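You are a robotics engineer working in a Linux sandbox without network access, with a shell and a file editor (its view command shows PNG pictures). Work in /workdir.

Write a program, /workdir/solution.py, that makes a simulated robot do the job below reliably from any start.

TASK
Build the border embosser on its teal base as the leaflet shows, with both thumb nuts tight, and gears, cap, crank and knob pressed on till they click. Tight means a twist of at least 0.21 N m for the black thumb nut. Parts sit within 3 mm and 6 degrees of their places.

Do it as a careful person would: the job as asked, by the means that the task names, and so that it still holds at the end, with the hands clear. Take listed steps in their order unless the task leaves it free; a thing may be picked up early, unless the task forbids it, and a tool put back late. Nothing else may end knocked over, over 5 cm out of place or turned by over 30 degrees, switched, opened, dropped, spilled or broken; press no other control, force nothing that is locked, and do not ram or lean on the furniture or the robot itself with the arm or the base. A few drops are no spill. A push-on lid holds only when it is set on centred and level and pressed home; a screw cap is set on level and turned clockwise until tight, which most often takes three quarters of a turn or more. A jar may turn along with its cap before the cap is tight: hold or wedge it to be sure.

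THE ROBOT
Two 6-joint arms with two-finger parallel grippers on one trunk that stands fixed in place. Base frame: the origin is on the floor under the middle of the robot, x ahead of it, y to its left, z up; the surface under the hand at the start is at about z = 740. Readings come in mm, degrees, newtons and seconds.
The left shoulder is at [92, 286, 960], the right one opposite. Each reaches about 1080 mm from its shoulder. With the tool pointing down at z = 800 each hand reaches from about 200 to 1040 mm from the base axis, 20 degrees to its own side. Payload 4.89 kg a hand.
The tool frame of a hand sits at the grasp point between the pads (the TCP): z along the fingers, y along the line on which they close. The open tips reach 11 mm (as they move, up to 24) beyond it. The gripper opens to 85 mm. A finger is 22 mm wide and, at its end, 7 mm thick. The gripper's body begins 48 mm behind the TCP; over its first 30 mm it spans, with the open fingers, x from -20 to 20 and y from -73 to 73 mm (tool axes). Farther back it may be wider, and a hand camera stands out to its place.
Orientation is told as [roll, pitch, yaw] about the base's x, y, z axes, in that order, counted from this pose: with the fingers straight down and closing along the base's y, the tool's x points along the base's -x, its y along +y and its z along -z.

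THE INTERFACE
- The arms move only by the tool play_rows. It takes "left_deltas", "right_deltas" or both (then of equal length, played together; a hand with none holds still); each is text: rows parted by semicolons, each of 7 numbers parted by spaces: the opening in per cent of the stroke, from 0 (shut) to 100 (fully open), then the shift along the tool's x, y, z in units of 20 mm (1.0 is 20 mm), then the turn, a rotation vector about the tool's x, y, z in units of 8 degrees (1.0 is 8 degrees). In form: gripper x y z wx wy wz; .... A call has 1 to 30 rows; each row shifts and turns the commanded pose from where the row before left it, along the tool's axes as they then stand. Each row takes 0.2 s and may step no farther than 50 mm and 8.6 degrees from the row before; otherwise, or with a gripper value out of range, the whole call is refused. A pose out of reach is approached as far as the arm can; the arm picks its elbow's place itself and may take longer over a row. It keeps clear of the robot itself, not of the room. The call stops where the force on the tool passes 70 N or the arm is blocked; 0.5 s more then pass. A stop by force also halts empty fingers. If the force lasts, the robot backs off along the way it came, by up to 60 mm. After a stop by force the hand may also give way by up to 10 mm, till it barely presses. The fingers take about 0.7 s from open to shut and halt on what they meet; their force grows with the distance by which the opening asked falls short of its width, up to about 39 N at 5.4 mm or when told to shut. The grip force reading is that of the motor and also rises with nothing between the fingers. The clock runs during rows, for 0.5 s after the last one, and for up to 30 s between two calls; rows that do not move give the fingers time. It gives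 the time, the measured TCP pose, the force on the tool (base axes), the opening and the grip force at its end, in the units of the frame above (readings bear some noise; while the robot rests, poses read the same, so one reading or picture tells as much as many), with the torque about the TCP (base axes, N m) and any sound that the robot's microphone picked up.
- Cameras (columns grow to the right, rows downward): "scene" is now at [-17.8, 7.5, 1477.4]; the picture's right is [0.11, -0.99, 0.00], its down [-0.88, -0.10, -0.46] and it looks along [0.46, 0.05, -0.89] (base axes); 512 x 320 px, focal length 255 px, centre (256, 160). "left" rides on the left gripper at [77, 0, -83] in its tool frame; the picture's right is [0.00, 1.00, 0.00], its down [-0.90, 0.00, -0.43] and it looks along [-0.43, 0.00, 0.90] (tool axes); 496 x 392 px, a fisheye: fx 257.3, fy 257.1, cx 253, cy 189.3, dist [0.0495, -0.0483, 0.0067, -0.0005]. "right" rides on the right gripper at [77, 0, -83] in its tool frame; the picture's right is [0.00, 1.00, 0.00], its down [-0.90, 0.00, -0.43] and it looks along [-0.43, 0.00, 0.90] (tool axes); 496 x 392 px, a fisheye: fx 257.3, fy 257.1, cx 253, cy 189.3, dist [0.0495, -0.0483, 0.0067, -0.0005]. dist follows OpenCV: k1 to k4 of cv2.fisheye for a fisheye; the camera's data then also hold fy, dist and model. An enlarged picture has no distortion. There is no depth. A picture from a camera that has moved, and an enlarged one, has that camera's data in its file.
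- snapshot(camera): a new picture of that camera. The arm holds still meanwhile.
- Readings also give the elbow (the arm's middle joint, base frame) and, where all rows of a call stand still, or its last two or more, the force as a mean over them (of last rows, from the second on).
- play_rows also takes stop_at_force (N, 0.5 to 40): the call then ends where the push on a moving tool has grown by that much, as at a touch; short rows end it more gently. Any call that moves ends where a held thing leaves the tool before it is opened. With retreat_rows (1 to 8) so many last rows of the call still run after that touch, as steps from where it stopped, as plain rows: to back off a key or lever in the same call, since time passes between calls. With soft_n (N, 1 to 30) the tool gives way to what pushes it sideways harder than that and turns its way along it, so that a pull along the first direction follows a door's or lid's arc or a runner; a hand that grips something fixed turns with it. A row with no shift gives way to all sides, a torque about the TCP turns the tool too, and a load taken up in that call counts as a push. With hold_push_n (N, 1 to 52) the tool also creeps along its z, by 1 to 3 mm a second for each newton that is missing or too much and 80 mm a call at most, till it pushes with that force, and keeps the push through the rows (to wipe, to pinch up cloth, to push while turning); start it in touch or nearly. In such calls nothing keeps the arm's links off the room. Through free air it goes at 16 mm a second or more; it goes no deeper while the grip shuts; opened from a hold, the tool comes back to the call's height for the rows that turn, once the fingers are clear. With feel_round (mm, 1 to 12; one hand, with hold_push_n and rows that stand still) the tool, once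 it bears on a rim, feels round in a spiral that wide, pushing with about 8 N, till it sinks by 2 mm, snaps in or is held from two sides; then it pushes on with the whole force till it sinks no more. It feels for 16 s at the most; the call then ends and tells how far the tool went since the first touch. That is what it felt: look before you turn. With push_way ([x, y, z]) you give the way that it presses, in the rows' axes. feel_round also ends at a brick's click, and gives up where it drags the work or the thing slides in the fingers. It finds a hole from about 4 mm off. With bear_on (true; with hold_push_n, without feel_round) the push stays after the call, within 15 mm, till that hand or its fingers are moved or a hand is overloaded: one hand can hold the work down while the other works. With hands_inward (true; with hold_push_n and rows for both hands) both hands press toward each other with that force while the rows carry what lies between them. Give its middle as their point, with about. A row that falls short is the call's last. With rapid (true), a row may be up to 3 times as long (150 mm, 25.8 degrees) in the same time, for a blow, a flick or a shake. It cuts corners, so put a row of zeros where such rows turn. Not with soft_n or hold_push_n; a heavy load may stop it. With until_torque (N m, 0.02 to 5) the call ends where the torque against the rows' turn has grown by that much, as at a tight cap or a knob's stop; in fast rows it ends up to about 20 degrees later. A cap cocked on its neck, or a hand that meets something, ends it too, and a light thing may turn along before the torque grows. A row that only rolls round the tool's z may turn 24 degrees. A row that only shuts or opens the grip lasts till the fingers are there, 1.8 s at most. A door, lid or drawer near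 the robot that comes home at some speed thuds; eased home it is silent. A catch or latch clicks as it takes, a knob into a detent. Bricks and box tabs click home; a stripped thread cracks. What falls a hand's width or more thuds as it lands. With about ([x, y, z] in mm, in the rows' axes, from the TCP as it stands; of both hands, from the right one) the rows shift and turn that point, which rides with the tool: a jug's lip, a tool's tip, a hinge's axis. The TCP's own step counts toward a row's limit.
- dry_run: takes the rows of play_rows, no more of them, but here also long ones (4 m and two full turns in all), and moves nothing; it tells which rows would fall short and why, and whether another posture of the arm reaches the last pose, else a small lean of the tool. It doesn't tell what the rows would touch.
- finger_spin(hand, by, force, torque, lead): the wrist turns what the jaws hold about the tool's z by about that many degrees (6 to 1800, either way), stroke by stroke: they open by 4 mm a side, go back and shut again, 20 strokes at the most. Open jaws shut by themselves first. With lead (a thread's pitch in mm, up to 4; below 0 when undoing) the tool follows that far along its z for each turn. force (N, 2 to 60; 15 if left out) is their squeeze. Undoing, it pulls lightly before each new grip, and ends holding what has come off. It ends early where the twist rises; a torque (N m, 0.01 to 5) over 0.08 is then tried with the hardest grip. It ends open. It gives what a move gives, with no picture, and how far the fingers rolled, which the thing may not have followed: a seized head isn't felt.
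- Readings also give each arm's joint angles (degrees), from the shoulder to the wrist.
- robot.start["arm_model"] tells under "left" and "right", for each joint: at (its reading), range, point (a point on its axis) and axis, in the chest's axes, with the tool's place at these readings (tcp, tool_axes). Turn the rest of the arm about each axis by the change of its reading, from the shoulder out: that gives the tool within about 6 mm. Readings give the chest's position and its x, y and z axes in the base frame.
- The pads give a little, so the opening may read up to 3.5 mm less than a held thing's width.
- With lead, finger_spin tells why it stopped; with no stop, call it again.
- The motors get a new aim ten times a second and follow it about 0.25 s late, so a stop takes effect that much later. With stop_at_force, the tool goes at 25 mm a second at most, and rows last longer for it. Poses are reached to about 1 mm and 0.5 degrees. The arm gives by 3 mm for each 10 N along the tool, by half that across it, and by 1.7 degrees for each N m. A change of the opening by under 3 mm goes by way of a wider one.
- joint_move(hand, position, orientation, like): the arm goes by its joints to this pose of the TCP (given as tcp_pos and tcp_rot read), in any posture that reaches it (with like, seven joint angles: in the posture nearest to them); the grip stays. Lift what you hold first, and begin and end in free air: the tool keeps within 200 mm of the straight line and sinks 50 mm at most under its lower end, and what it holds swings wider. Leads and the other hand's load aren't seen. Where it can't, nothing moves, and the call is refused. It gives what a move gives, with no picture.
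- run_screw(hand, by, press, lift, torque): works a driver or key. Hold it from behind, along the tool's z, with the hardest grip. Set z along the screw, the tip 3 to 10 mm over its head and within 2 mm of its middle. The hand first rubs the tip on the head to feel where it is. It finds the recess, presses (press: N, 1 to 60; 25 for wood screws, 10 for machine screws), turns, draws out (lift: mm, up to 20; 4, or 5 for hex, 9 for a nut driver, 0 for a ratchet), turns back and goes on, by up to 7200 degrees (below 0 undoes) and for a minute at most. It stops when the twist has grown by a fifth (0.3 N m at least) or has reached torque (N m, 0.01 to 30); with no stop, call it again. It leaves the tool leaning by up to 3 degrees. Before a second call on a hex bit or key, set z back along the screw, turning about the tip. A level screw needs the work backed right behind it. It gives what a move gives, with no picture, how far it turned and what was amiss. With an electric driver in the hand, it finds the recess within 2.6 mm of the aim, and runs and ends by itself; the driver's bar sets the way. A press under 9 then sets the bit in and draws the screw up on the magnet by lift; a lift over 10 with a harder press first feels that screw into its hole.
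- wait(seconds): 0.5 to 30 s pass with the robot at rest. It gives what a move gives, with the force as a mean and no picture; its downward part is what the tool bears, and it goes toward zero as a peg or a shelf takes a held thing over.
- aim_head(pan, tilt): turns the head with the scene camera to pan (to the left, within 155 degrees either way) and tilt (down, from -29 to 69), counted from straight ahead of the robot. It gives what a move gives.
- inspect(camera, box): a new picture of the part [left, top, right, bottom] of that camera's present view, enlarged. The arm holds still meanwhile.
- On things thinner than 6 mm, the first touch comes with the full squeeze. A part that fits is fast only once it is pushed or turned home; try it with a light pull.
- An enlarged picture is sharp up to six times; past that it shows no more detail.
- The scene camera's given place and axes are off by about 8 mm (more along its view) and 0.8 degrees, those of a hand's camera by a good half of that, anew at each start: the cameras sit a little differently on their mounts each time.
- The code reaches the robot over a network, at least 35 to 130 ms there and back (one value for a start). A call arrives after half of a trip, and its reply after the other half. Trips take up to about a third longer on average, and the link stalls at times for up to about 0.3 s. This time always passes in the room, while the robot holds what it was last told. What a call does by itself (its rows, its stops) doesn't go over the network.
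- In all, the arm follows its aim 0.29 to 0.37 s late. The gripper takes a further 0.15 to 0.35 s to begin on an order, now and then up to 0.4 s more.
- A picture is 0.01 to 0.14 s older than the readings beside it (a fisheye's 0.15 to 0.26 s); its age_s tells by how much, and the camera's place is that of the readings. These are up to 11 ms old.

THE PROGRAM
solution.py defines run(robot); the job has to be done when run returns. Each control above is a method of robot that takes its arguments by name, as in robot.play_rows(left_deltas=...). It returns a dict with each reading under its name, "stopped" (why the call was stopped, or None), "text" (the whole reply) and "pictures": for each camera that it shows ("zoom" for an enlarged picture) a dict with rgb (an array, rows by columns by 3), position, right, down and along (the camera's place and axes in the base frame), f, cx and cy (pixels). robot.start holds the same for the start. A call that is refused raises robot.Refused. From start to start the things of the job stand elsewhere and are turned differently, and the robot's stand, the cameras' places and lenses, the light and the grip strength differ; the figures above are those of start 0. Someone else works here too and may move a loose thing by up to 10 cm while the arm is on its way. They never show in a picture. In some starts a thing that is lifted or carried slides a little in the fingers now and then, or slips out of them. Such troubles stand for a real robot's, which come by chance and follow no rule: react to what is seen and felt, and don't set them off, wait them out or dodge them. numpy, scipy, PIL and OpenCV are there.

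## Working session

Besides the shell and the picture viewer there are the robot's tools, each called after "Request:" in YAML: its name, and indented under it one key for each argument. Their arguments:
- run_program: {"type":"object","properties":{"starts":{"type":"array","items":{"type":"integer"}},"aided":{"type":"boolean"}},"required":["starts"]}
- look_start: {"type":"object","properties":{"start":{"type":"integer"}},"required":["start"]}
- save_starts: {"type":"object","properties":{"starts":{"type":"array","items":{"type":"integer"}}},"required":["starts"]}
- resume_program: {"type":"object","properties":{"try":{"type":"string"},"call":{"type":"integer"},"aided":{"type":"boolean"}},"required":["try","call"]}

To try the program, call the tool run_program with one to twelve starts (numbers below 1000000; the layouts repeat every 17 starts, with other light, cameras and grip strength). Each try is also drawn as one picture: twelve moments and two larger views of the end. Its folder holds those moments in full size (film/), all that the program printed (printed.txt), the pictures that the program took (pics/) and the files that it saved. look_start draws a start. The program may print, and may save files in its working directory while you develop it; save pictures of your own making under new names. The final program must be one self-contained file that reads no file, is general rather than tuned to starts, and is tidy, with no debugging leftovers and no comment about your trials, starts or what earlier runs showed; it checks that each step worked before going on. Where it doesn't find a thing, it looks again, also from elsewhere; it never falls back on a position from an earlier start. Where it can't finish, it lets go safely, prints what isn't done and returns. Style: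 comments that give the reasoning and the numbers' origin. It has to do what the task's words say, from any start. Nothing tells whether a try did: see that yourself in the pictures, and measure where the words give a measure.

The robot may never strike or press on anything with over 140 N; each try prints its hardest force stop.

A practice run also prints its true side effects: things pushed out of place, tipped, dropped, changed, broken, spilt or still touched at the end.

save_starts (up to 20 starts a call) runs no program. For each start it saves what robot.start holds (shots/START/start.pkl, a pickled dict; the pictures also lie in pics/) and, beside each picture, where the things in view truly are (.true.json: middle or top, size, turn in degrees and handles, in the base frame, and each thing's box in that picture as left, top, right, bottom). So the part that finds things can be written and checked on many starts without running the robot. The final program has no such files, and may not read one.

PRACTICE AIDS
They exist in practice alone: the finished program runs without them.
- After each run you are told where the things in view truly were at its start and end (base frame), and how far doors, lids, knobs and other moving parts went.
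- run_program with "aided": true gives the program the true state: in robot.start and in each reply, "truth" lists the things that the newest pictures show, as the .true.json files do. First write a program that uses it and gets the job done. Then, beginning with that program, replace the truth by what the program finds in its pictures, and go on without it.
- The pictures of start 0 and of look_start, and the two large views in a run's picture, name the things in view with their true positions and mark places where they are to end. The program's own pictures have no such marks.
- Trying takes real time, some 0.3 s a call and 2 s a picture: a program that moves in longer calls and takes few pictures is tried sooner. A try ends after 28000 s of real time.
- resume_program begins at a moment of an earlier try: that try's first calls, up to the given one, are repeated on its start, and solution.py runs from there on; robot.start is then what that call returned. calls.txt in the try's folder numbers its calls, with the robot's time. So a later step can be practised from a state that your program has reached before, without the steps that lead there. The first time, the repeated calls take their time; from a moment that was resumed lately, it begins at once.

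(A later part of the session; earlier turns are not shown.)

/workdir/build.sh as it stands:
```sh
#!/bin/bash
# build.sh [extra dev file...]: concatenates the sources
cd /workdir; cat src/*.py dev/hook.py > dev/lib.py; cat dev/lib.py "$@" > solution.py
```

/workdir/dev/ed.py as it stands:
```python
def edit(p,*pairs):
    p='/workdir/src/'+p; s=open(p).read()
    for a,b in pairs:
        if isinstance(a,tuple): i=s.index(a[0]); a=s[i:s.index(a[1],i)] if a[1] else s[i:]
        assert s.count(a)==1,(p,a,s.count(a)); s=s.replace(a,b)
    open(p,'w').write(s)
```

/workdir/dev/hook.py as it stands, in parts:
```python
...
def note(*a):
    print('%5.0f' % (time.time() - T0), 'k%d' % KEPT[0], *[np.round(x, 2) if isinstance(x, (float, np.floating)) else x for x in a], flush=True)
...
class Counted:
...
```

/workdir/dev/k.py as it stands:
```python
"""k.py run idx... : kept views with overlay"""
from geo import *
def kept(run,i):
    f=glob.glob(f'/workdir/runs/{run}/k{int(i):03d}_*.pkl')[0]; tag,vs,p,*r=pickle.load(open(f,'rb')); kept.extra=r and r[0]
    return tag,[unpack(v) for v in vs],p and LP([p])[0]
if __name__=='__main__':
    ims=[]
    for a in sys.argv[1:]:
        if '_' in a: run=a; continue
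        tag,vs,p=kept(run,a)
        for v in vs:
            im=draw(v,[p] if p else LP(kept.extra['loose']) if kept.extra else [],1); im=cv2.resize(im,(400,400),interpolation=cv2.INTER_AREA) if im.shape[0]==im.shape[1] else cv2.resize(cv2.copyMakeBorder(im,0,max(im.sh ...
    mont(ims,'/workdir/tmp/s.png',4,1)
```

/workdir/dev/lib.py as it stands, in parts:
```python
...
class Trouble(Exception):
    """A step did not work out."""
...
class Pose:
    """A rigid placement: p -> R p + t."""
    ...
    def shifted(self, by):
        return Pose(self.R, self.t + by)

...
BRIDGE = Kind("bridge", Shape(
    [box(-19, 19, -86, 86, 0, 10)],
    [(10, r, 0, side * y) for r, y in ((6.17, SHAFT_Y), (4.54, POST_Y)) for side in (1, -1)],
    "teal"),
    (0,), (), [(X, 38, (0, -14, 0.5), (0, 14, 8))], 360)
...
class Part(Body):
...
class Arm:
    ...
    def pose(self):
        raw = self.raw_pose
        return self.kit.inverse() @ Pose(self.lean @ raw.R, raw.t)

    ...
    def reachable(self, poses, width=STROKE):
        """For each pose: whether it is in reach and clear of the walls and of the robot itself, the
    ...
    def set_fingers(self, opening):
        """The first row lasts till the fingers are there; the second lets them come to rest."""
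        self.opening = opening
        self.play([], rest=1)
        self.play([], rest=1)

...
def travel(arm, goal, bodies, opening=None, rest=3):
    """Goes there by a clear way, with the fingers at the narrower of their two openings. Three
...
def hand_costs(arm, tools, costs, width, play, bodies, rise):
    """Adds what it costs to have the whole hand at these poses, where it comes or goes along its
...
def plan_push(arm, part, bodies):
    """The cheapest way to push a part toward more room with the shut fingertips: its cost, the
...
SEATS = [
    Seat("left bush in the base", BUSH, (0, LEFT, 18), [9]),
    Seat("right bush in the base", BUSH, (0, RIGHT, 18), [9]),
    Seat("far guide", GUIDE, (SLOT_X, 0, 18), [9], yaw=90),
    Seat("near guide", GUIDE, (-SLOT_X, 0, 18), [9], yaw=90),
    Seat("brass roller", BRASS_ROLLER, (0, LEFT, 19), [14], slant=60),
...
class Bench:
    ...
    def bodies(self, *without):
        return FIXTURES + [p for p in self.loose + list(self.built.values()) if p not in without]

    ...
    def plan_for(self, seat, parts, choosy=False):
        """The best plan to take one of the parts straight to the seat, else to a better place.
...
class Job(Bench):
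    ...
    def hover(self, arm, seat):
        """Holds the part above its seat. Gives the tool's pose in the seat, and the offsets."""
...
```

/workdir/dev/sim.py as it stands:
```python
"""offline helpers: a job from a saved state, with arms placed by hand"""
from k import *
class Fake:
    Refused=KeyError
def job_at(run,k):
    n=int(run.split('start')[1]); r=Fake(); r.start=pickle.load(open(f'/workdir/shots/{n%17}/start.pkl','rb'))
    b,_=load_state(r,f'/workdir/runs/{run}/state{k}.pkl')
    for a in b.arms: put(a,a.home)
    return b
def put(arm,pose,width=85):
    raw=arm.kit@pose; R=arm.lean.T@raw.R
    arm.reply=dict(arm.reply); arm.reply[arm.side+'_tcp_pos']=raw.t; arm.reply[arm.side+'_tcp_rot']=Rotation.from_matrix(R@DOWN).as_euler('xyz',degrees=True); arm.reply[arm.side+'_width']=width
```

```bash
cd /workdir && cat src/60_grasps.py; grep -n "def clearance" -A28 src/*.py; sed -n 70,82p src/15_kinds.py; ls runs/035_*/state8.pkl
```

```text
# ---------------------------------------------------------------------------------------------
# Choosing grasps
# ---------------------------------------------------------------------------------------------

class Grasp:
    """The tool's pose in a part's frame, and how poorly it holds there."""

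    def __init__(self, tool, grip):
        self.tool, self.grip, self.width = tool, grip, grip[1]
        self.slant = round(angle_between(tool.axis, -Z))
        self.cost = 0.0

    def contact(self, face):
        """The points of the grip's face that lie under the pads (22 by 37 mm)."""
        x, _, z = self.tool.local(face).T
        z -= tip_depth(self.width)
        return face[(abs(x) < 10) & (z < -0.4) & (z > -36)]


def face_of(grip, steps=(2, 2, 1)):
    return np.array(list(itertools.product(*map(spread, grip[2], grip[3], steps))))


def extent(points):
    return np.linalg.norm(np.ptp(points, axis=0)) if len(points) else 0.0


@cache
def grasps(kind):
    """The ways to hold a part. The longer the line on which it meets the pads, the less it can
    swivel between them."""
    found = {}
    for grip in kind.grips:
        closing, width, lo, hi = grip
        face, spots = face_of(grip), face_of(grip, (14, 14, np.clip((hi[2] - lo[2]) / 7, 1.5, 9)))
        if closing is not None:
            ways = [closing, -closing]
        else:
            ways = [turn(a * Z) @ Y for a in (range(0, 360, 30) if kind.period else [0])]
        hand, down = hand_balls(width + 1.4, True), -X if closing is Z else -Z
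        for way, angle in itertools.product(ways, range(-165, 181, 15)):
            if closing is Z and not kind.period and angle:
                continue
            R = turn(angle * way) @ np.column_stack([np.cross(way, down), way, down])
            choices = ((0.5, 2, 4, 7), (0, -4, 4)) if angle % 180 else ((1.5, 2.5, 3.5), (0,))
            for spot, depth, off in itertools.product(spots, *choices):
                grasp = Grasp(Pose(R, spot + R @ (off, 0, depth - tip_depth(width))), grip)
                under = grasp.contact(face)
                if extent(under) < 2.9:
                    continue
                lever = np.linalg.norm((under.mean(0) - kind.balance)[:2])
                # The hand stops up to 1.5 mm off, and with too little bite rides over the part.
                # A flange or a hub, taken from above, is 6 mm high; the tips should use all of it.
                bite = tip_depth(width) - grasp.tool.local(under)[:, 2].min()
                shallow = 0.45 * max(4 - bite, 0) if angle % 180 else 0.9 * max(5.5 - bite, 0)
                grasp.cost = 6 / min(extent(under), 30) + 0.03 * (lever + abs(off)) + shallow
                # Of grasps that are nearly the same, only the best is kept.
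                mesh = 0.1 * kind.shape.reach + 0.5 if angle % 180 else 1
                key = (width, angle, *way, *np.round(grasp.tool.t / mesh))
                if ((key not in found or grasp.cost < found[key].cost) and
                        (kind.shape.distance(grasp.tool(hand[:, :3])) - hand[:, 3]).min() > 0.25):
                    found[key] = grasp
    return list(found.values())


def alike(kind, pose):
    """The poses in which the part fills the same room."""
    R = pose.R
    if not kind.period and 3 < pose.tilt < 177:
        level = unit(np.cross(Z, pose.axis))
        R = np.column_stack([np.cross(level, pose.axis), level, pose.axis])
    poses = [Pose(R @ turn(a * Z), pose.t) for a in range(0, 360, kind.period or 15)]
    if kind.reversible:
        poses += [p @ Pose(turn(180 * Y), kind.shape.height * Z) for p in poses]
    return poses


def backed(tool, by):
    return tool.shifted(-by * tool.axis)


LEVELS = FIXTURES[:3]
HOVER = 70.0  # from this far back the hand camera has the grasp in the middle of its picture
RELEASE_PLAY = 3.0


def gap_costs(gaps, least, weight):
    return np.where(gaps < least, np.inf, weight / np.maximum(gaps, least))


def first_costs(options, poses, play, bodies):
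    """For each grasp and pose of the part, what the tool's tilt and the room at its tips cost."""
    R, t = stacked([grasp.tool for grasp in options])
    turns, places = stacked(poses)
    up = np.einsum("pi,gij->gpj", turns[:, 2], R)
    # The tool should point down, and its two fingers should reach equally far down.
    costs = (np.degrees(np.arccos(np.clip(-up[..., 2], -1, 1))) / 40) ** 2 + 4 * abs(up[..., 1])
    costs[costs > 3.5] = np.inf
    g, p = np.nonzero(np.isfinite(costs))
    if len(g):
        widths = np.array([grasp.width for grasp in options])
        aside, deep = widths / 2 + play + 3.5, tip_depth(widths) - 4
        tips = np.stack([np.stack([x + 0 * widths, side * aside, deep], 1)
                         for x in (-7, 7) for side in (1, -1)], 1)
        tips = np.einsum("gij,gkj->gki", R, tips) + t[:, None]
        tips = np.einsum("nij,nkj->nki", turns[p], tips[g]) + places[p, None]
        costs[g, p] += gap_costs(clearance(tips, 3.5, bodies, 12), 0.7, 1.0)
    return costs


def hand_costs(arm, tools, costs, width, play, bodies, rise):
    """Adds what it costs to have the whole hand at these poses, where it comes or goes along its
    fingers, open by play on each side, and plumb by rise while shut. Infinite if it cannot."""
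    costs = costs.copy()
    open_way = [lambda t, by=by: backed(t, by) for by in (0, 8, 20, 40, HOVER)]
    shut_way = [lambda t, by=by: t.shifted(by * Z) for by in spread(0, rise, 20)]
    live = np.flatnonzero(np.isfinite(costs))
    if not len(live):
        return costs
    ok, roll, own = arm.reachable([move(tools[k]) for k in live
                                   for move in (open_way[0], open_way[-1], shut_way[-1])],
                                  width + 2 * play)
    costs[live] += np.maximum(28 - own.reshape(-1, 3).min(1), 0) / 5
    # Far over on the other arm's side there is little room to move.
    over = np.maximum([-arm.sign * tools[k].t[1] - 100 for k in live], 0)
    awkward = 0.4 * (roll[::3] / 120) ** 2 + over / 300
    costs[live] += np.where(ok.reshape(-1, 3).all(1), awkward, np.inf)
    # Matrices that differ by 0.6 are 25 degrees apart.
    for (miss, cost), k in itertools.product(arm.misses, live):
        if (np.linalg.norm(tools[k].t - miss.t) < HOVER + 10
                and np.linalg.norm(tools[k].R - miss.R) < 0.6):
            costs[k] += cost
    standing = [body for body in bodies if body not in LEVELS]
    for group, least, weight in ((LEVELS, 0.5, 0.2), (standing, 0.8, 2.5)):
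        live = np.flatnonzero(np.isfinite(costs))
        if len(live):
            gaps = np.min([gaps_along(arm, [move(tools[k]) for k in live for move in way], opening,
                                      group, fine=True, enough=12).reshape(len(live), -1).min(1)
                           for way, opening in ((open_way, width + 2 * play), (shut_way, width))],
                          axis=0)
            costs[live] += gap_costs(gaps, least, weight)
    return costs


class Plan:
    """An arm takes the part, in one of its alike poses, with the fingers open by play a side."""

    def __init__(self, arm, part, grasp, start, play, cost):
        self.arm, self.part, self.grasp = arm, part, grasp
        self.start, self.play, self.cost = start, play, cost
        self.direct = False


def best_end(arm, grasp, ends, bodies, rise, costs=None):
    """Of the ends, the one where a part so held is best let go, and what that costs."""
    if costs is None:
        costs = first_costs([grasp], ends, RELEASE_PLAY, bodies)[0]
    costs = hand_costs(arm, [end @ grasp.tool for end in ends], costs, grasp.width, RELEASE_PLAY,
                       bodies, rise)
    return ends[costs.argmin()], costs.min()


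def plan_move(arm, part, options, ends, bodies, rise=20):
    """The cheapest plan to bring the part to one of the ends with one of the grasps, or None."""
    starts, best = alike(part.kind, part.pose), None
    giving = first_costs(options, ends, RELEASE_PLAY, bodies)
    # The wider the fingers open round the part, the less a wrong guess of its place matters.
    for play, narrow in ((5, 0), (2.5, 0.7)):
        taking = first_costs(options, starts, play, bodies) + narrow
        least = taking.min(1) + giving.min(1) + [grasp.cost for grasp in options]
        tried, since = Counter(), 0
        for k in np.argsort(least):
            grasp, limit = options[k], best.cost if best else np.inf
            # The first costs leave out at least 0.45 for the gaps round the hand.
            if least[k] + 0.45 >= limit or since > 8:
                break
            # Grasps that differ only in depth mostly fail alike.
            family = (grasp.width, grasp.tool.R.tobytes())
            tried[family] += 1
            if tried[family] > 4:
                continue
            since += best is not None
            tools = [start @ grasp.tool for start in starts]
            take = hand_costs(arm, tools, taking[k], grasp.width, play, bodies, 20)
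            if np.isfinite(take.min()):
                _, give = best_end(arm, grasp, ends, bodies, rise, giving[k])
                cost = grasp.cost + take.min() + give
                if cost < limit:
                    best = Plan(arm, part, grasp, starts[take.argmin()], play, cost)
    return best


def ease(arm, spots):
    """For each spot, the share of the hand's turns and leans in which the arm gets there easily."""
    turns = [turn(35 * way) @ tool_axes(yaw) for way in (X, Y, -X, -Y) for yaw in (-100, 0, 100)]
    ok, _, gap = arm.reachable([Pose(R, spot + 30 * Z) for spot in spots for R in turns])
    return (ok & (gap > 28)).reshape(len(spots), -1).mean(1)


def plan_push(arm, part, bodies):
    """The cheapest way to push a part toward more room with the shut fingertips: its cost, the
    tool's pose behind the part, and the stroke. A long part may be pushed near an end."""
    skin, middle = part.pose(part.shape.skin), part.pose(part.kind.balance)
    steps, options = np.arange(0, 61, 5), []
    walls = [b for b in bodies if b not in LEVELS or b.shape.height > part.lowest + 3]
    for angle in range(0, 360, 15):
        way, aside = turn(angle * Z).T[:2]
        along, across = (skin - middle) @ way, (skin - middle) @ aside
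        for off in (0, across.min() + 5, across.max() - 5)[:3 if np.ptp(across) > 40 else 1]:
            # What is ahead of the fingers slides till it meets something.
            ahead = abs(across - off) < 14
            gaps = clearance(skin[ahead] + Z + steps[:, None, None] * way, 0, bodies)
            length = steps[np.cumprod(gaps > min(gaps[0], 0) - 1).sum() - 1]
            end = middle + length * way
            if length < 10 or not within(end, TABLE, min(25, middle[0] - TABLE[0] - 1)):
                continue
            # It must not end where the arms get at it less easily than now.
            now, then = np.maximum(*(ease(a, [middle, end]) for a in (arm, arm.other)))
            if then < min(now, 0.6):
                continue
            room = clearance(end[None, None], 0, walls, 80)[0]
            cost = 6 - 3 * then - room / 30 - length / 120 + 2 * within(end, BASE) + 0.03 * abs(off)
            for back, z, yaw, lean in itertools.product(
                    (12, 18), spread(skin[ahead, 2].min() + 3, skin[ahead, 2].max() - 3, 5)[:4],
                    range(0, 360, 90), (0 * X, 25 * X, -25 * X, 25 * Y, -25 * Y)):
                R = turn(lean) @ tool_axes(angle + yaw)
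                tip = middle * (1, 1, 0) + off * aside + (along[ahead].min() - back) * way + z * Z
                options.append((cost + 0.02 * abs(lean).sum() + 0.03 * (z - part.lowest),
                                Pose(R, tip - tip_depth(0) * R[:, 2]), (length + back - 12) * way))
    if not options:
        return np.inf, None, None
    costs, starts, strokes = zip(*options)
    tips = placed(starts, [(x, 0, tip_depth(0) - 8) for x in (-3, 3)])
    costs = np.where(clearance(tips, 7.5, bodies + [part]) > 0, costs, np.inf)
    costs = hand_costs(arm, starts, costs, 0, 0, bodies + [part], 0)
    for k in np.argsort(costs)[:np.isfinite(costs).sum()]:
        tools = [starts[k].shifted(share * strokes[k]) for share in spread(0, 1, 0.2)]
        if np.isfinite(hand_costs(arm, tools, np.zeros(len(tools)), 0, 0, bodies, 0)).all():
            return costs[k], starts[k], strokes[k]
    return np.inf, None, None


@cache
def level_spots(arm):
    """Places on the arm's half of the board or the table, and the ease of each."""
    spots = np.array([(x, arm.sign * y, 0.0) for x in range(-150, 51, 20)
                      for y in range(60, 421, 20)])
    spots[:, 2] = ground(spots)
    level = within(spots, BOARD, 30) | ~within(spots, BOARD, -45)
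    spots = spots[level & ~within(spots, BASE, -45)]
    return spots, ease(arm, spots)


def free_spots(arm, near, bodies, count=3):
    """Roomy places in easy reach, not far from near; that place itself has proved awkward. What
    slips or rolls within 170 mm of the table's edge may go over it."""
    spots, easy = level_spots(arm)
    room = clearance((spots + 8 * Z)[:, None], 0, [b for b in bodies if b not in LEVELS], 70)
    away = np.linalg.norm((spots - near)[:, :2], axis=1)
    risk = np.maximum(TABLE[0] + 170 - spots[:, 0], 0)
    worth = room + 60 * easy - 0.05 * away - 0.3 * risk
    worth[(room <= 25) | (away <= 40)] = -np.inf
    if not np.isfinite(worth.max()):
        raise Trouble(f"the {arm.side} hand has no free spot to lay a part on")
    chosen = []
    while len(chosen) < count and np.isfinite(worth.max()):
        chosen.append(spots[worth.argmax()])
        worth[np.linalg.norm(spots - chosen[-1], axis=1) < 70] = -np.inf
    return chosen


def rest_poses(kind, rest, spots):
    """The ways to lay a part on one of the spots in this rest. If the fingertips land first, it
    drops the last 2 mm."""
    spins = (0, 180) if kind.period != 360 and abs(rest[2, 2]) < 0.99 else (0,)
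    # The bridge's ends look alike, so it stays turned about as it came.
    yaws = range(-60, 61, 30) if kind is BRIDGE else range(0, 360, 30)
    return [resting(kind, turn(yaw * Z) @ rest @ turn(spin * Z), spot, spot[2] + 2).pose
            for spot in spots for yaw in yaws for spin in spins]


def plan_rest(arm, part, rest, bodies):
    """The cheapest plan to lay the part on a free spot in this rest, or None."""
    ends = rest_poses(part.kind, rest, free_spots(arm, part.centre, bodies))
    return plan_move(arm, part, grasps(part.kind), ends, bodies)


def best_rest(arm, kind, grasp, spots, bodies):
    """Where a part so held is best laid down, or None. One that is left lying will next be
    taken with the hand leaning toward its top, so there has to be room for that."""
    for rest in kind.rests:
        ends = rest_poses(kind, rest, spots)
        costs = first_costs([grasp], ends, RELEASE_PLAY, bodies)[0]
        if 10 < ends[0].tilt < 170:
            leaning = tool_axes(0, min(ends[0].tilt, 50))
            later = [backed(Pose(turn(heading(end.axis) * Z) @ leaning, end(kind.shape.centre)), by)
                     for end in ends for by in (25, 90)]
            gaps = gaps_along(arm, later, STROKE, [b for b in bodies if b not in LEVELS])
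            costs += 5 * (1 - arm.reachable(later)[0] * gaps.clip(0) / 30).reshape(-1, 2).max(1)
        end, cost = best_end(arm, grasp, ends, bodies, 20, costs)
        if np.isfinite(cost):
            return end
    return None


src/40_arm.py:65:def clearance(points, radii, bodies, enough=30.0):
src/40_arm.py-66-    """For each row of balls, the least gap to any of the bodies, counted up to enough."""
src/40_arm.py-67-    rows, flat = len(points), points.reshape(-1, 3)
src/40_arm.py-68-    radii = np.broadcast_to(radii, points.shape[:2]).ravel()
src/40_arm.py-69-    gaps = np.full(len(flat), enough)
src/40_arm.py-70-    low, high = flat.min(0), flat.max(0)
src/40_arm.py-71-    for body in bodies:
src/40_arm.py-72-        corners = body.pose(body.shape.hull)
src/40_arm.py-73-        lo, hi = corners.min(0) - enough, corners.max(0) + enough
src/40_arm.py-74-        if (lo > high + radii.max()).any() or (hi < low - radii.max()).any():
src/40_arm.py-75-            continue
src/40_arm.py-76-        near = np.flatnonzero((np.maximum(lo - flat, flat - hi).max(1) < radii))
src/40_arm.py-77-        if len(near):
src/40_arm.py-78-            gap = body.shape.distance(body.pose.local(flat[near])) - radii[near]
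src/40_arm.py-79-            gaps[near] = np.minimum(gaps[near], gap)
src/40_arm.py-80-    return gaps.reshape(rows, -1).min(1)
src/40_arm.py-81-
src/40_arm.py-82-
src/40_arm.py-83-def stacked(poses):
src/40_arm.py-84-    return np.array([p.R for p in poses]), np.array([p.t for p in poses])
src/40_arm.py-85-
src/40_arm.py-86-
src/40_arm.py-87-def placed(poses, points):
src/40_arm.py-88-    R, t = stacked(poses)
src/40_arm.py-89-    return np.einsum("nij,mj->nmi", R, points) + t[:, None]
src/40_arm.py-90-
src/40_arm.py-91-
src/40_arm.py-92-def blend(a, b, step, angle, long_way=False):
src/40_arm.py-93-    """Poses from a (left out) to b. Roll, pitch and yaw change evenly, so that the tool never
BLACK_ROLLER = roller("black roller", "black", 102)
SPACER = Kind("spacer", Shape(
    [cone(0, 52, 8.85)], [(0, 8.72), (0, 5.41), (52, 8.72), (52, 5.41)], "steel"),
    (0, 90), (45, 70, 110, 135), [round_grip(17.7, 1, 51), end_grip(52, 6)], reversible=True)
BRIDGE = Kind("bridge", Shape(
    [box(-19, 19, -86, 86, 0, 10)],
    [(10, r, 0, side * y) for r, y in ((6.17, SHAFT_Y), (4.54, POST_Y)) for side in (1, -1)],
    "teal"),
    (0,), (), [(X, 38, (0, -14, 0.5), (0, 14, 8))], 360)
NUT = Kind("thumb nut", Shape(
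    [cone(0, 6, 7.9), cone(6, 18.2, 14.2)],
    [(0, 7.8), (0, 5.3), (6, 7.9), (6.7, 14.1), (17.6, 14), (18.25, 4.25)], "black"),
    (0, 44, 90, 180), (20, 68, 120, 158), [round_grip(28.3, 6.5, 17.8), end_grip(18.2, 5)])
runs/035_start1008/state8.pkl
runs/035_start1012/state8.pkl
runs/035_start145/state8.pkl
runs/035_start146/state8.pkl
runs/035_start148/state8.pkl
runs/035_start149/state8.pkl
runs/035_start150/state8.pkl
```

```bash
cd /workdir && sed -n 1,64p src/40_arm.py; grep -n "def gaps_along" -A32 src/*.py | cut -d- -f3-; cat > dev/m2.py <<'E'
"""memory of the planners for a bridge that lies by the base"""
import tracemalloc, time, resource
resource.setrlimit(resource.RLIMIT_AS,(3<<30,3<<30))
from sim import *
b=job_at('035_start146',8)
b.loose=[p for p in b.loose if p.kind is not BRIDGE]
part=Part(BRIDGE,Pose(t=(-88,24,11))); part.sharp=.9; b.loose.append(part)
def meas(name,f):
    tracemalloc.start(); t=time.time()
    try: r=f()
    except MemoryError as e: r=e
    print(name,r,'%.1fs'%(time.time()-t),tracemalloc.get_traced_memory()[1]>>20,'MB'); tracemalloc.stop()
meas('plan_for',lambda:b.plan_for(SEATS[8],[part]))
meas('plan_push',lambda:plan_push(b.arms[0],part,b.bodies(part)))
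E
cd dev && python3 m2.py
```

```text
# ---------------------------------------------------------------------------------------------
# The arms
# ---------------------------------------------------------------------------------------------

DOWN = np.diag([-1.0, 1.0, -1.0])  # the tool's axes at roll, pitch and yaw 0
STROKE = 85.0
LINK_BALLS = 25  # so many of the balls that cover an arm lie behind its hand
CAMERA = Pose(turn(-25.56 * Y) @ turn(90 * Z), (77, 0, -83))  # as given, in the tool's frame
PLATE = Shape([box(-135, 145, -550, 550, -215, -178)], step=300)  # bears the arms; from the chest


def tool_axes(yaw, pitch=0.0, roll=0.0):
    return Rotation.from_euler("xyz", [roll, pitch, yaw], degrees=True).as_matrix() @ DOWN


def tool_yaw(tool):
    return Rotation.from_matrix(tool.R @ DOWN).as_euler("xyz", degrees=True)[2]


def tip_depth(width):
    """How far the tips reach beyond the TCP: they swing on 57 mm links, 11 mm when open."""
    return 24.2 - 57.15 + np.sqrt(57.15 ** 2 - (width / 2 - 6) ** 2)


def finger_bodies(tool, width):
    """The fingers, as far as they can block the hand camera's view."""
    tip, solids = tip_depth(width), []
    for side in (1, -1):
        for x, inner, outer, z0, z1 in ((11.5, -0.2, 7.5, -38, 0.3), (9, 0, 14, -38, -6),
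                                        (20, -1, 34, -75, -37)):
            y0, y1 = sorted(side * (width / 2 + y) for y in (inner, outer))
            solids.append(box(-x, x, y0, y1, tip + z0, tip + z1, outline=False))
    return [Body(Shape(solids), tool)]


def hand_balls(width, fine):
    """Balls (x, y, z, radius) in the tool's frame that cover the gripper at this opening."""
    tip, half = tip_depth(width), width / 2
    balls = [(0, 0, z, 39) for z in (-125, -150, -175)]
    balls += [(-42, 0, -94, 22), (-42, 0, -110, 22), (81, 0, -99, 23), (52, 0, -113, 10)]
    balls += [(0, y, z, 24) for y, z in ((0, -70), (20, -85), (-20, -85))]
    elbow = np.array([66 + 0.11 * width, -68 - 0.0025 * width ** 2])
    for side in (1, -1):
        knuckle = np.array([half + 16, tip - 52])
        for share in (0, 0.33, 0.66, 1):
            y, z = knuckle + share * (elbow - (10, 0) - knuckle)
            balls += [(x, side * y, z, 13) for x in (-8, 8)]
        balls += [(x, side * (half + 6), tip - 46, 8) for x in (-9, 9)]
        if not fine:
            # The fingers may shut before they set off, so the room between them counts as well.
            balls += [(x, side * (half + 6), tip - z, 9) for x in (-4, 4) for z in (6, 18, 30)]
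            balls += [(0, side * y, tip_depth(2 * y) - 10, 12) for y in np.arange(7, half, 14)]
            continue
        for y in (1.5, 5.5):
            rim = [(x, 1.5) for x in (-7, -3.5, 0, 3.5, 7)] + [(x, 2.6) for x in (-8.9, 8.9)]
            rim += [(x, z) for x in (-9.5, 9.5) for z in (5, 9, 13, 18, 23, 29, 35)]
            balls += [(x, side * (half + y), tip - z, 1.5) for x, z in rim]
        balls += [(x, side * (half + 3.5), tip - z, 3.5) for x in (-4, 4)
                  for z in (6, 12, 19, 26, 33)]
        balls += [(x, side * (half + 10), tip - z, 3.7) for x in (-4.5, 0, 4.5)
                  for z in (10, 15, 21, 27, 34)]
    return np.array(balls, float)


src/50_moves.py:5:def gaps_along(arm, poses, width, bodies, load=None, fine=False, enough=30.0):
    """The least gap at each pose between the bodies and the arm with its load."""
    _, _, points, radii = arm.balls(poses, width, fine)
    # The robot feels nothing with its links, and their housings bulge beyond the balls.
    radii[:LINK_BALLS] += 25
    if load:
        # Leave room below the load, in case it slides down in the fingers.
        skin = placed(poses, load.pose(load.shape.skin))
        points = np.concatenate([points, skin, skin - 10 * Z], 1)
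        radii = np.concatenate([radii, np.zeros(2 * skin.shape[1])])
    return clearance(points, radii, bodies, enough)


def routes(arm, goal):
    """Places to go by: none, else over the top, else the open room above the arm's own side."""
    def raised(pose, z):
        return pose.shifted(max(z - pose.t[2], 0) * Z)

    def upright(pose, z):
        return Pose(tool_axes(tool_yaw(pose)), raised(pose, z).t)

    start = arm.pose
    yield []
    # A load is carried low: if it slips, it then does not bounce far.
    for z in ([70, 85] if arm.load else []) + [100, 130, 165, 210, 270, 350]:
        yield [raised(start, z), raised(goal, z)]
    for x, y, z in ((-70, 90, 270), (-60, 250, 300), (-150, 0, 300), (30, 330, 380)):
        hub = Pose(DOWN, (x, arm.sign * y, z))
        yield [hub]
        yield [raised(start, z), hub, raised(goal, z)]
        yield [raised(start, z - 80), upright(start, z), hub,
               upright(goal, z), raised(goal, z - 80)]

plan_for None 4.9s 224 MB
plan_push (np.float64(2.191030082327655), <lib.Pose object at 0x7f887129ec30>, array([ 0., 66.,  0.])) 11.9s 1269 MB
```

```bash
cd /workdir && grep -H -E "^bridge:" runs/*/printed.txt | cut -c1-150; grep -n "def balls" -A24 src/40_arm.py; grep -n "def reachable" -A25 src/40_arm.py; sed -n 36,130p src/50_moves.py; cat dev/ed.py dev/sum.sh dev/show.sh
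```

```text
runs/022_start94/printed.txt:bridge: the fingers missed the bridge
runs/023_start109/printed.txt:bridge: the fingers missed the bridge
runs/024_start111/printed.txt:bridge: the bridge has left the grip
runs/038_start1020/printed.txt:bridge: the right hand did not get there: stopped in row 7 (right hand): the held thing left the tool; the commanded po
runs/038_start180/printed.txt:bridge: the right hand did not get there: stopped in row 7 (right hand): the held thing left the tool; the commanded pos
runs/038_start181/printed.txt:bridge: the left hand did not get there: stopped in row 7 (left hand): the held thing left the tool; the commanded pose 
runs/038_start184/printed.txt:bridge: the left hand did not get there: stopped in row 7 (left hand): the held thing left the tool; the commanded pose 
runs/038_start184/printed.txt:bridge: the bridge has left the grip
202:    def balls(self, poses, width, fine=False):
203-        """Whether each pose is in reach, the wrist's roll, and balls for the links and hand."""
204-        ok, roll, links, radii = self.posture(poses)
205-        hand = hand_balls(width, fine)
206-        return (ok, roll, np.concatenate([links, placed(poses, hand[:, :3])], 1),
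207-                np.concatenate([radii, hand[:, 3]]))
208-
209-    def reachable(self, poses, width=STROKE):
210-        """For each pose: whether it is in reach and clear of the walls and of the robot itself, the
211-        wrist's roll, and the gap to the robot itself. The robot keeps 20 mm off its own body; the
212-        balls are true to about 5 mm."""
213-        ok, roll, points, radii = self.balls(poses, width)
214-        _, _, others, other_radii = self.other.balls([self.other.home], STROKE)
215-        pillar = self.kit.local(self.chest + [(-70, 0, z) for z in range(-180, 600, 60)])
216-        others = np.concatenate([others[0], pillar])
217-        other_radii = np.concatenate([other_radii, np.full(len(pillar), 75)])
218-        squares = (points ** 2).sum(2)[..., None] - 2 * points @ others.T + (others ** 2).sum(1)
219-        # The first ten balls are the shoulder and the upper arm; the wrist begins at the 20th.
220-        own = np.linalg.norm(points[:, 20:, None] - points[:, None, :10], axis=3)
221-        plate = Body(PLATE, self.kit.inverse() @ Pose(t=self.chest))
222-        gap = np.min([(np.sqrt(np.maximum(squares, 0)) - radii[:, None] - other_radii).min((1, 2)),
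223-                      (own - radii[20:, None] - radii[:10]).min((1, 2)),
224-                      clearance(points[:, 10:], radii[10:], [plate], 40) - 7], 0)
225-        # The table stands in a corner, with walls along its right and its far edge.
226-        x, y, z = np.moveaxis(points, -1, 0)
209:    def reachable(self, poses, width=STROKE):
210-        """For each pose: whether it is in reach and clear of the walls and of the robot itself, the
211-        wrist's roll, and the gap to the robot itself. The robot keeps 20 mm off its own body; the
212-        balls are true to about 5 mm."""
213-        ok, roll, points, radii = self.balls(poses, width)
214-        _, _, others, other_radii = self.other.balls([self.other.home], STROKE)
215-        pillar = self.kit.local(self.chest + [(-70, 0, z) for z in range(-180, 600, 60)])
216-        others = np.concatenate([others[0], pillar])
217-        other_radii = np.concatenate([other_radii, np.full(len(pillar), 75)])
218-        squares = (points ** 2).sum(2)[..., None] - 2 * points @ others.T + (others ** 2).sum(1)
219-        # The first ten balls are the shoulder and the upper arm; the wrist begins at the 20th.
220-        own = np.linalg.norm(points[:, 20:, None] - points[:, None, :10], axis=3)
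221-        plate = Body(PLATE, self.kit.inverse() @ Pose(t=self.chest))
222-        gap = np.min([(np.sqrt(np.maximum(squares, 0)) - radii[:, None] - other_radii).min((1, 2)),
223-                      (own - radii[20:, None] - radii[:10]).min((1, 2)),
224-                      clearance(points[:, 10:], radii[10:], [plate], 40) - 7], 0)
225-        # The table stands in a corner, with walls along its right and its far edge.
226-        x, y, z = np.moveaxis(points, -1, 0)
227-        room = np.min([y - TABLE[2], TABLE[1] - x, np.maximum(SHELF_X - x, SHELF_Z - z)], 0)
228-        return ok & (gap > 18) & ((room - radii).min(1) > 15), roll, gap
229-
230-    def missed(self, pose, stopped=None):
231-        """A pose that has failed is tried last; one in which a link met something, never."""
232-        self.misses.append((pose, np.inf if stopped and "blocked" in stopped else 2.0))
233-
234-    def listen(self, reply):
               upright(goal, z), raised(goal, z - 80)]


def random_routes(arm, goal, leg):
    """Grows two trees of clear legs from both ends by random steps, and yields where they might
    be joined."""
    random = np.random.default_rng(len(arm.misses))
    trees = [[arm.pose]], [[goal]]
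    for k in range(500):
        aim = Pose(tool_axes(random.uniform(-180, 180), *random.uniform(-25, 25, 2)),
                   random.uniform((-220, -350, 100), (100, 350, 400)))
        way = min(trees[k % 2], key=lambda way: remoteness(way[-1], aim))
        way = way + blend(way[-1], aim, random.uniform(30, 120), 40)[:1]
        if leg(*way[-2:]) is not None:
            trees[k % 2].append(way)
            rest = min(trees[1 - k % 2], key=lambda other: remoteness(other[-1], way[-1]))
            if leg(way[-1], rest[-1]) is not None:
                yield (rest + way[::-1] if k % 2 else way + rest[::-1])[1:-1]


def remoteness(a, b):
    """A turn by one degree counts as about one millimetre."""
    return np.linalg.norm(a.t - b.t) + 40 * np.linalg.norm(a.R - b.R)


def clear_paths(arm, goal, bodies, thorough=False):
    """Yields ways that keep 18 mm off things and 28 mm off the robot itself. Near their ends they
    may be as tight as these are."""
    ends, width = (arm.pose, goal), arm.width
    gaps, own_gaps = gaps_along(arm, ends, width, bodies, arm.load), arm.reachable(ends, width)[2]

    def leg(a, b):
        if remoteness(a, b) < 1e-3:
            return []
        for long_way in (False, True):
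            dense = blend(a, b, 15, 8.4, long_way)
            ok, roll, own = arm.reachable([a] + dense, width)
            # A hand that stands somewhere awkward has to get out of there.
            if remoteness(a, ends[0]) < 1e-3:
                ok[:np.argmax(ok)] = ok.any()
            if not ok.all() or abs(np.diff(roll)).max() > 60:
                continue
            away = np.linalg.norm(stacked(dense)[1][:, None] - stacked(ends)[1], axis=2)
            needed = np.minimum((gaps - 1 + 0.05 * away).min(1), 18)
            if ((own[1:] >= np.minimum((own_gaps - 2 + 0.02 * away).min(1), 28)).all()
                    and (gaps_along(arm, dense, width, bodies, arm.load) >= needed).all()):
                return blend(a, b, 45, 8.4, long_way)
        return None

    detours = random_routes(arm, goal, leg) if thorough else []
    for route in itertools.chain(routes(arm, goal), detours):
        stops, path = [ends[0], *route, goal], []
        for poses in map(leg, stops, stops[1:]):
            if poses is None:
                break
            path += poses
        else:
            yield path


def has_way(arm, goal, bodies):
    return next(clear_paths(arm, goal, bodies), None) is not None


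def travel(arm, goal, bodies, opening=None, rest=3):
    """Goes there by a clear way, with the fingers at the narrower of their two openings. Three
    rows of rest let the arm stand still for a picture."""
    if opening is not None and opening < arm.opening:
        arm.set_fingers(opening)
    start, paths = arm.pose, itertools.islice(clear_paths(arm, goal, bodies, True), 30)
    path = next((path for path in paths if not path or arm.would_follow(path)), None)
    stopped = "it has no clear way" if path is None else arm.play(path, rest=rest)
    if stopped or np.linalg.norm(arm.pose.t - goal.t) > 10:
        if path and stopped and ("blocked" in stopped or "force" in stopped):
            # It has met something unknown; the way it came is the only one known to be free.
            reached = np.argmin([remoteness(pose, arm.pose) for pose in path])
            for pose in [start, *path[:reached]][::-1][:3]:
                arm.line(pose)
        if not (stopped and "left the tool" in stopped):
            arm.missed(goal, stopped)
        raise Trouble(f"the {arm.side} hand did not get there: {stopped or 'it fell short'}")
    if opening is not None and opening > arm.opening:
        arm.set_fingers(opening)


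def park(arm, bodies):
    if np.linalg.norm(arm.pose.t - arm.home.t) > 20:
        travel(arm, arm.home, bodies, rest=0)


def locate_kit(robot, arms):
    """Finds the kit roughly with the head camera; looks round if it is not in sight."""
    picture = robot.start["pictures"]["scene"]
    for pan, tilt in ((0, 55), (25, 50), (-25, 50), (0, 40), (None, None)):
        view = View(picture, Pose(given_axes(picture), picture["position"]))
def edit(p,*pairs):
    p='/workdir/src/'+p; s=open(p).read()
    for a,b in pairs:
        if isinstance(a,tuple): i=s.index(a[0]); a=s[i:s.index(a[1],i)] if a[1] else s[i:]
        assert s.count(a)==1,(p,a,s.count(a)); s=s.replace(a,b)
    open(p,'w').write(s)
#!/bin/bash
# sum.sh NNN : the notable lines of every start of a run
F='^ *[0-9]* k[0-9]* \(down\|gate\|hover\|gripped\|===\|plan\|examined\|in hand \[\|seated\|in seat\|pressed [0-9]\|calib\|spun\|sighted\|set down\|felt\|aside\|\[.heard: snap\|survey\|look round\|wiggled\|heard: snap False\|heard: thud\)'
for d in /workdir/runs/$1_*; do b=$(basename $d); echo "#### $b"; /workdir/dev/show.sh $b . ${2:-170} | grep -v "$F" | head -${3:-30}; done
#!/bin/bash
# show.sh run [from-pattern]
sed -n "/${2:-.}/,\$p" /workdir/runs/$1/printed.txt | sed -E 's/  +/ /g; s/\[ /[/g; s/ \]/]/g; s/stopped in row ([0-9]+) \([a-z]+ hand\): /STOP\1 /; s/the force on the tool changed by as much as was asked/force/; s/; the commanded pose now lies on the row.s line, as far along as the tool got//; s/; the commanded pose is now the measured one/ (rebased)/; s/(left|right) joints allow a turn about the tool.s z of: \[[^]]*\]//' | cut -c1-${3:-230} | grep -v '^ *$'
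```

```bash
cd /workdir
cd dev && python3 - <<'E'
from ed import edit
edit('60_grasps.py',
('''    costs = costs.copy()
    open_way''','''    if len(tools) > BATCH:
        return np.concatenate([hand_costs(arm, tools[k:k + BATCH], costs[k:k + BATCH], width, play,
                                          bodies, rise) for k in range(0, len(tools), BATCH)])
    costs = costs.copy()
    open_way'''),
('''RELEASE_PLAY = 3.0
''','''RELEASE_PLAY = 3.0
BATCH = 100  # hand poses that are checked at once; each takes about half a megabyte
'''),
('''    ok, _, gap = arm.reachable([Pose(R, spot + 30 * Z) for spot in spots for R in turns])
    return (ok & (gap > 28)).reshape(len(spots), -1).mean(1)
''','''    reaches = (arm.reachable([Pose(R, spot + 30 * Z) for R in turns]) for spot in spots)
    return np.array([(ok & (gap > 28)).mean() for ok, _, gap in reaches])
'''))
E
cd .. && cat src/*.py dev/hook.py > dev/lib.py && cd dev && python3 m2.py; cat > r6.py <<'E'
# dev driver: ends after the bushes in the bridge; in some starts lets go of the bridge on its way
import os, resource, traceback
START = int(os.getcwd().split('start')[-1]) if 'start' in os.getcwd() else -1
DROPS = {2: [(-70, 35), (-58, 42)], 3: [(-45, 50), (-80, 29)], 5: [(-22, 25)], 6: [(-6, 6)]}.get(START, [])
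LAST = 11 if START == 177 else 9
_sight = Job.sight
def sight(self, arm, seat, hover):
    if seat.kind is BRIDGE and DROPS:
        x, y = DROPS.pop(0)
        travel(arm, hover.shifted(np.array([x, y, 10.])), self.bodies())
        arm.set_fingers(arm.width + 8)
        note('DROPPED ON PURPOSE', x, y)
        raise Trouble('let go')
    return _sight(self, arm, seat, hover)
Job.sight = sight
_see = Job.see_through
def see_through(self, seat):
    if SEATS.index(seat) >= LAST: raise Trouble('end of test')
    _see(self, seat); note('peak MB', resource.getrusage(resource.RUSAGE_SELF).ru_maxrss >> 10)
Job.see_through = see_through
_free = Job.free_hands
def free_hands(self):
    for a in self.arms: note('hand', a.side, a.pose.t, a.force, a.width)
    return _free(self)
Job.free_hands = free_hands
_run = run
def run(robot):
    try: _run(Counted(robot))
    except Exception: print(traceback.format_exc())
    print(' ' * 2500)
E
cd .. && ./build.sh dev/r6.py
```

```text
plan_for None 5.6s 2 MB
plan_push (np.float64(2.191030082327655), <lib.Pose object at 0x7f5fec3aac30>, array([ 0., 66.,  0.])) 10.5s 44 MB
```

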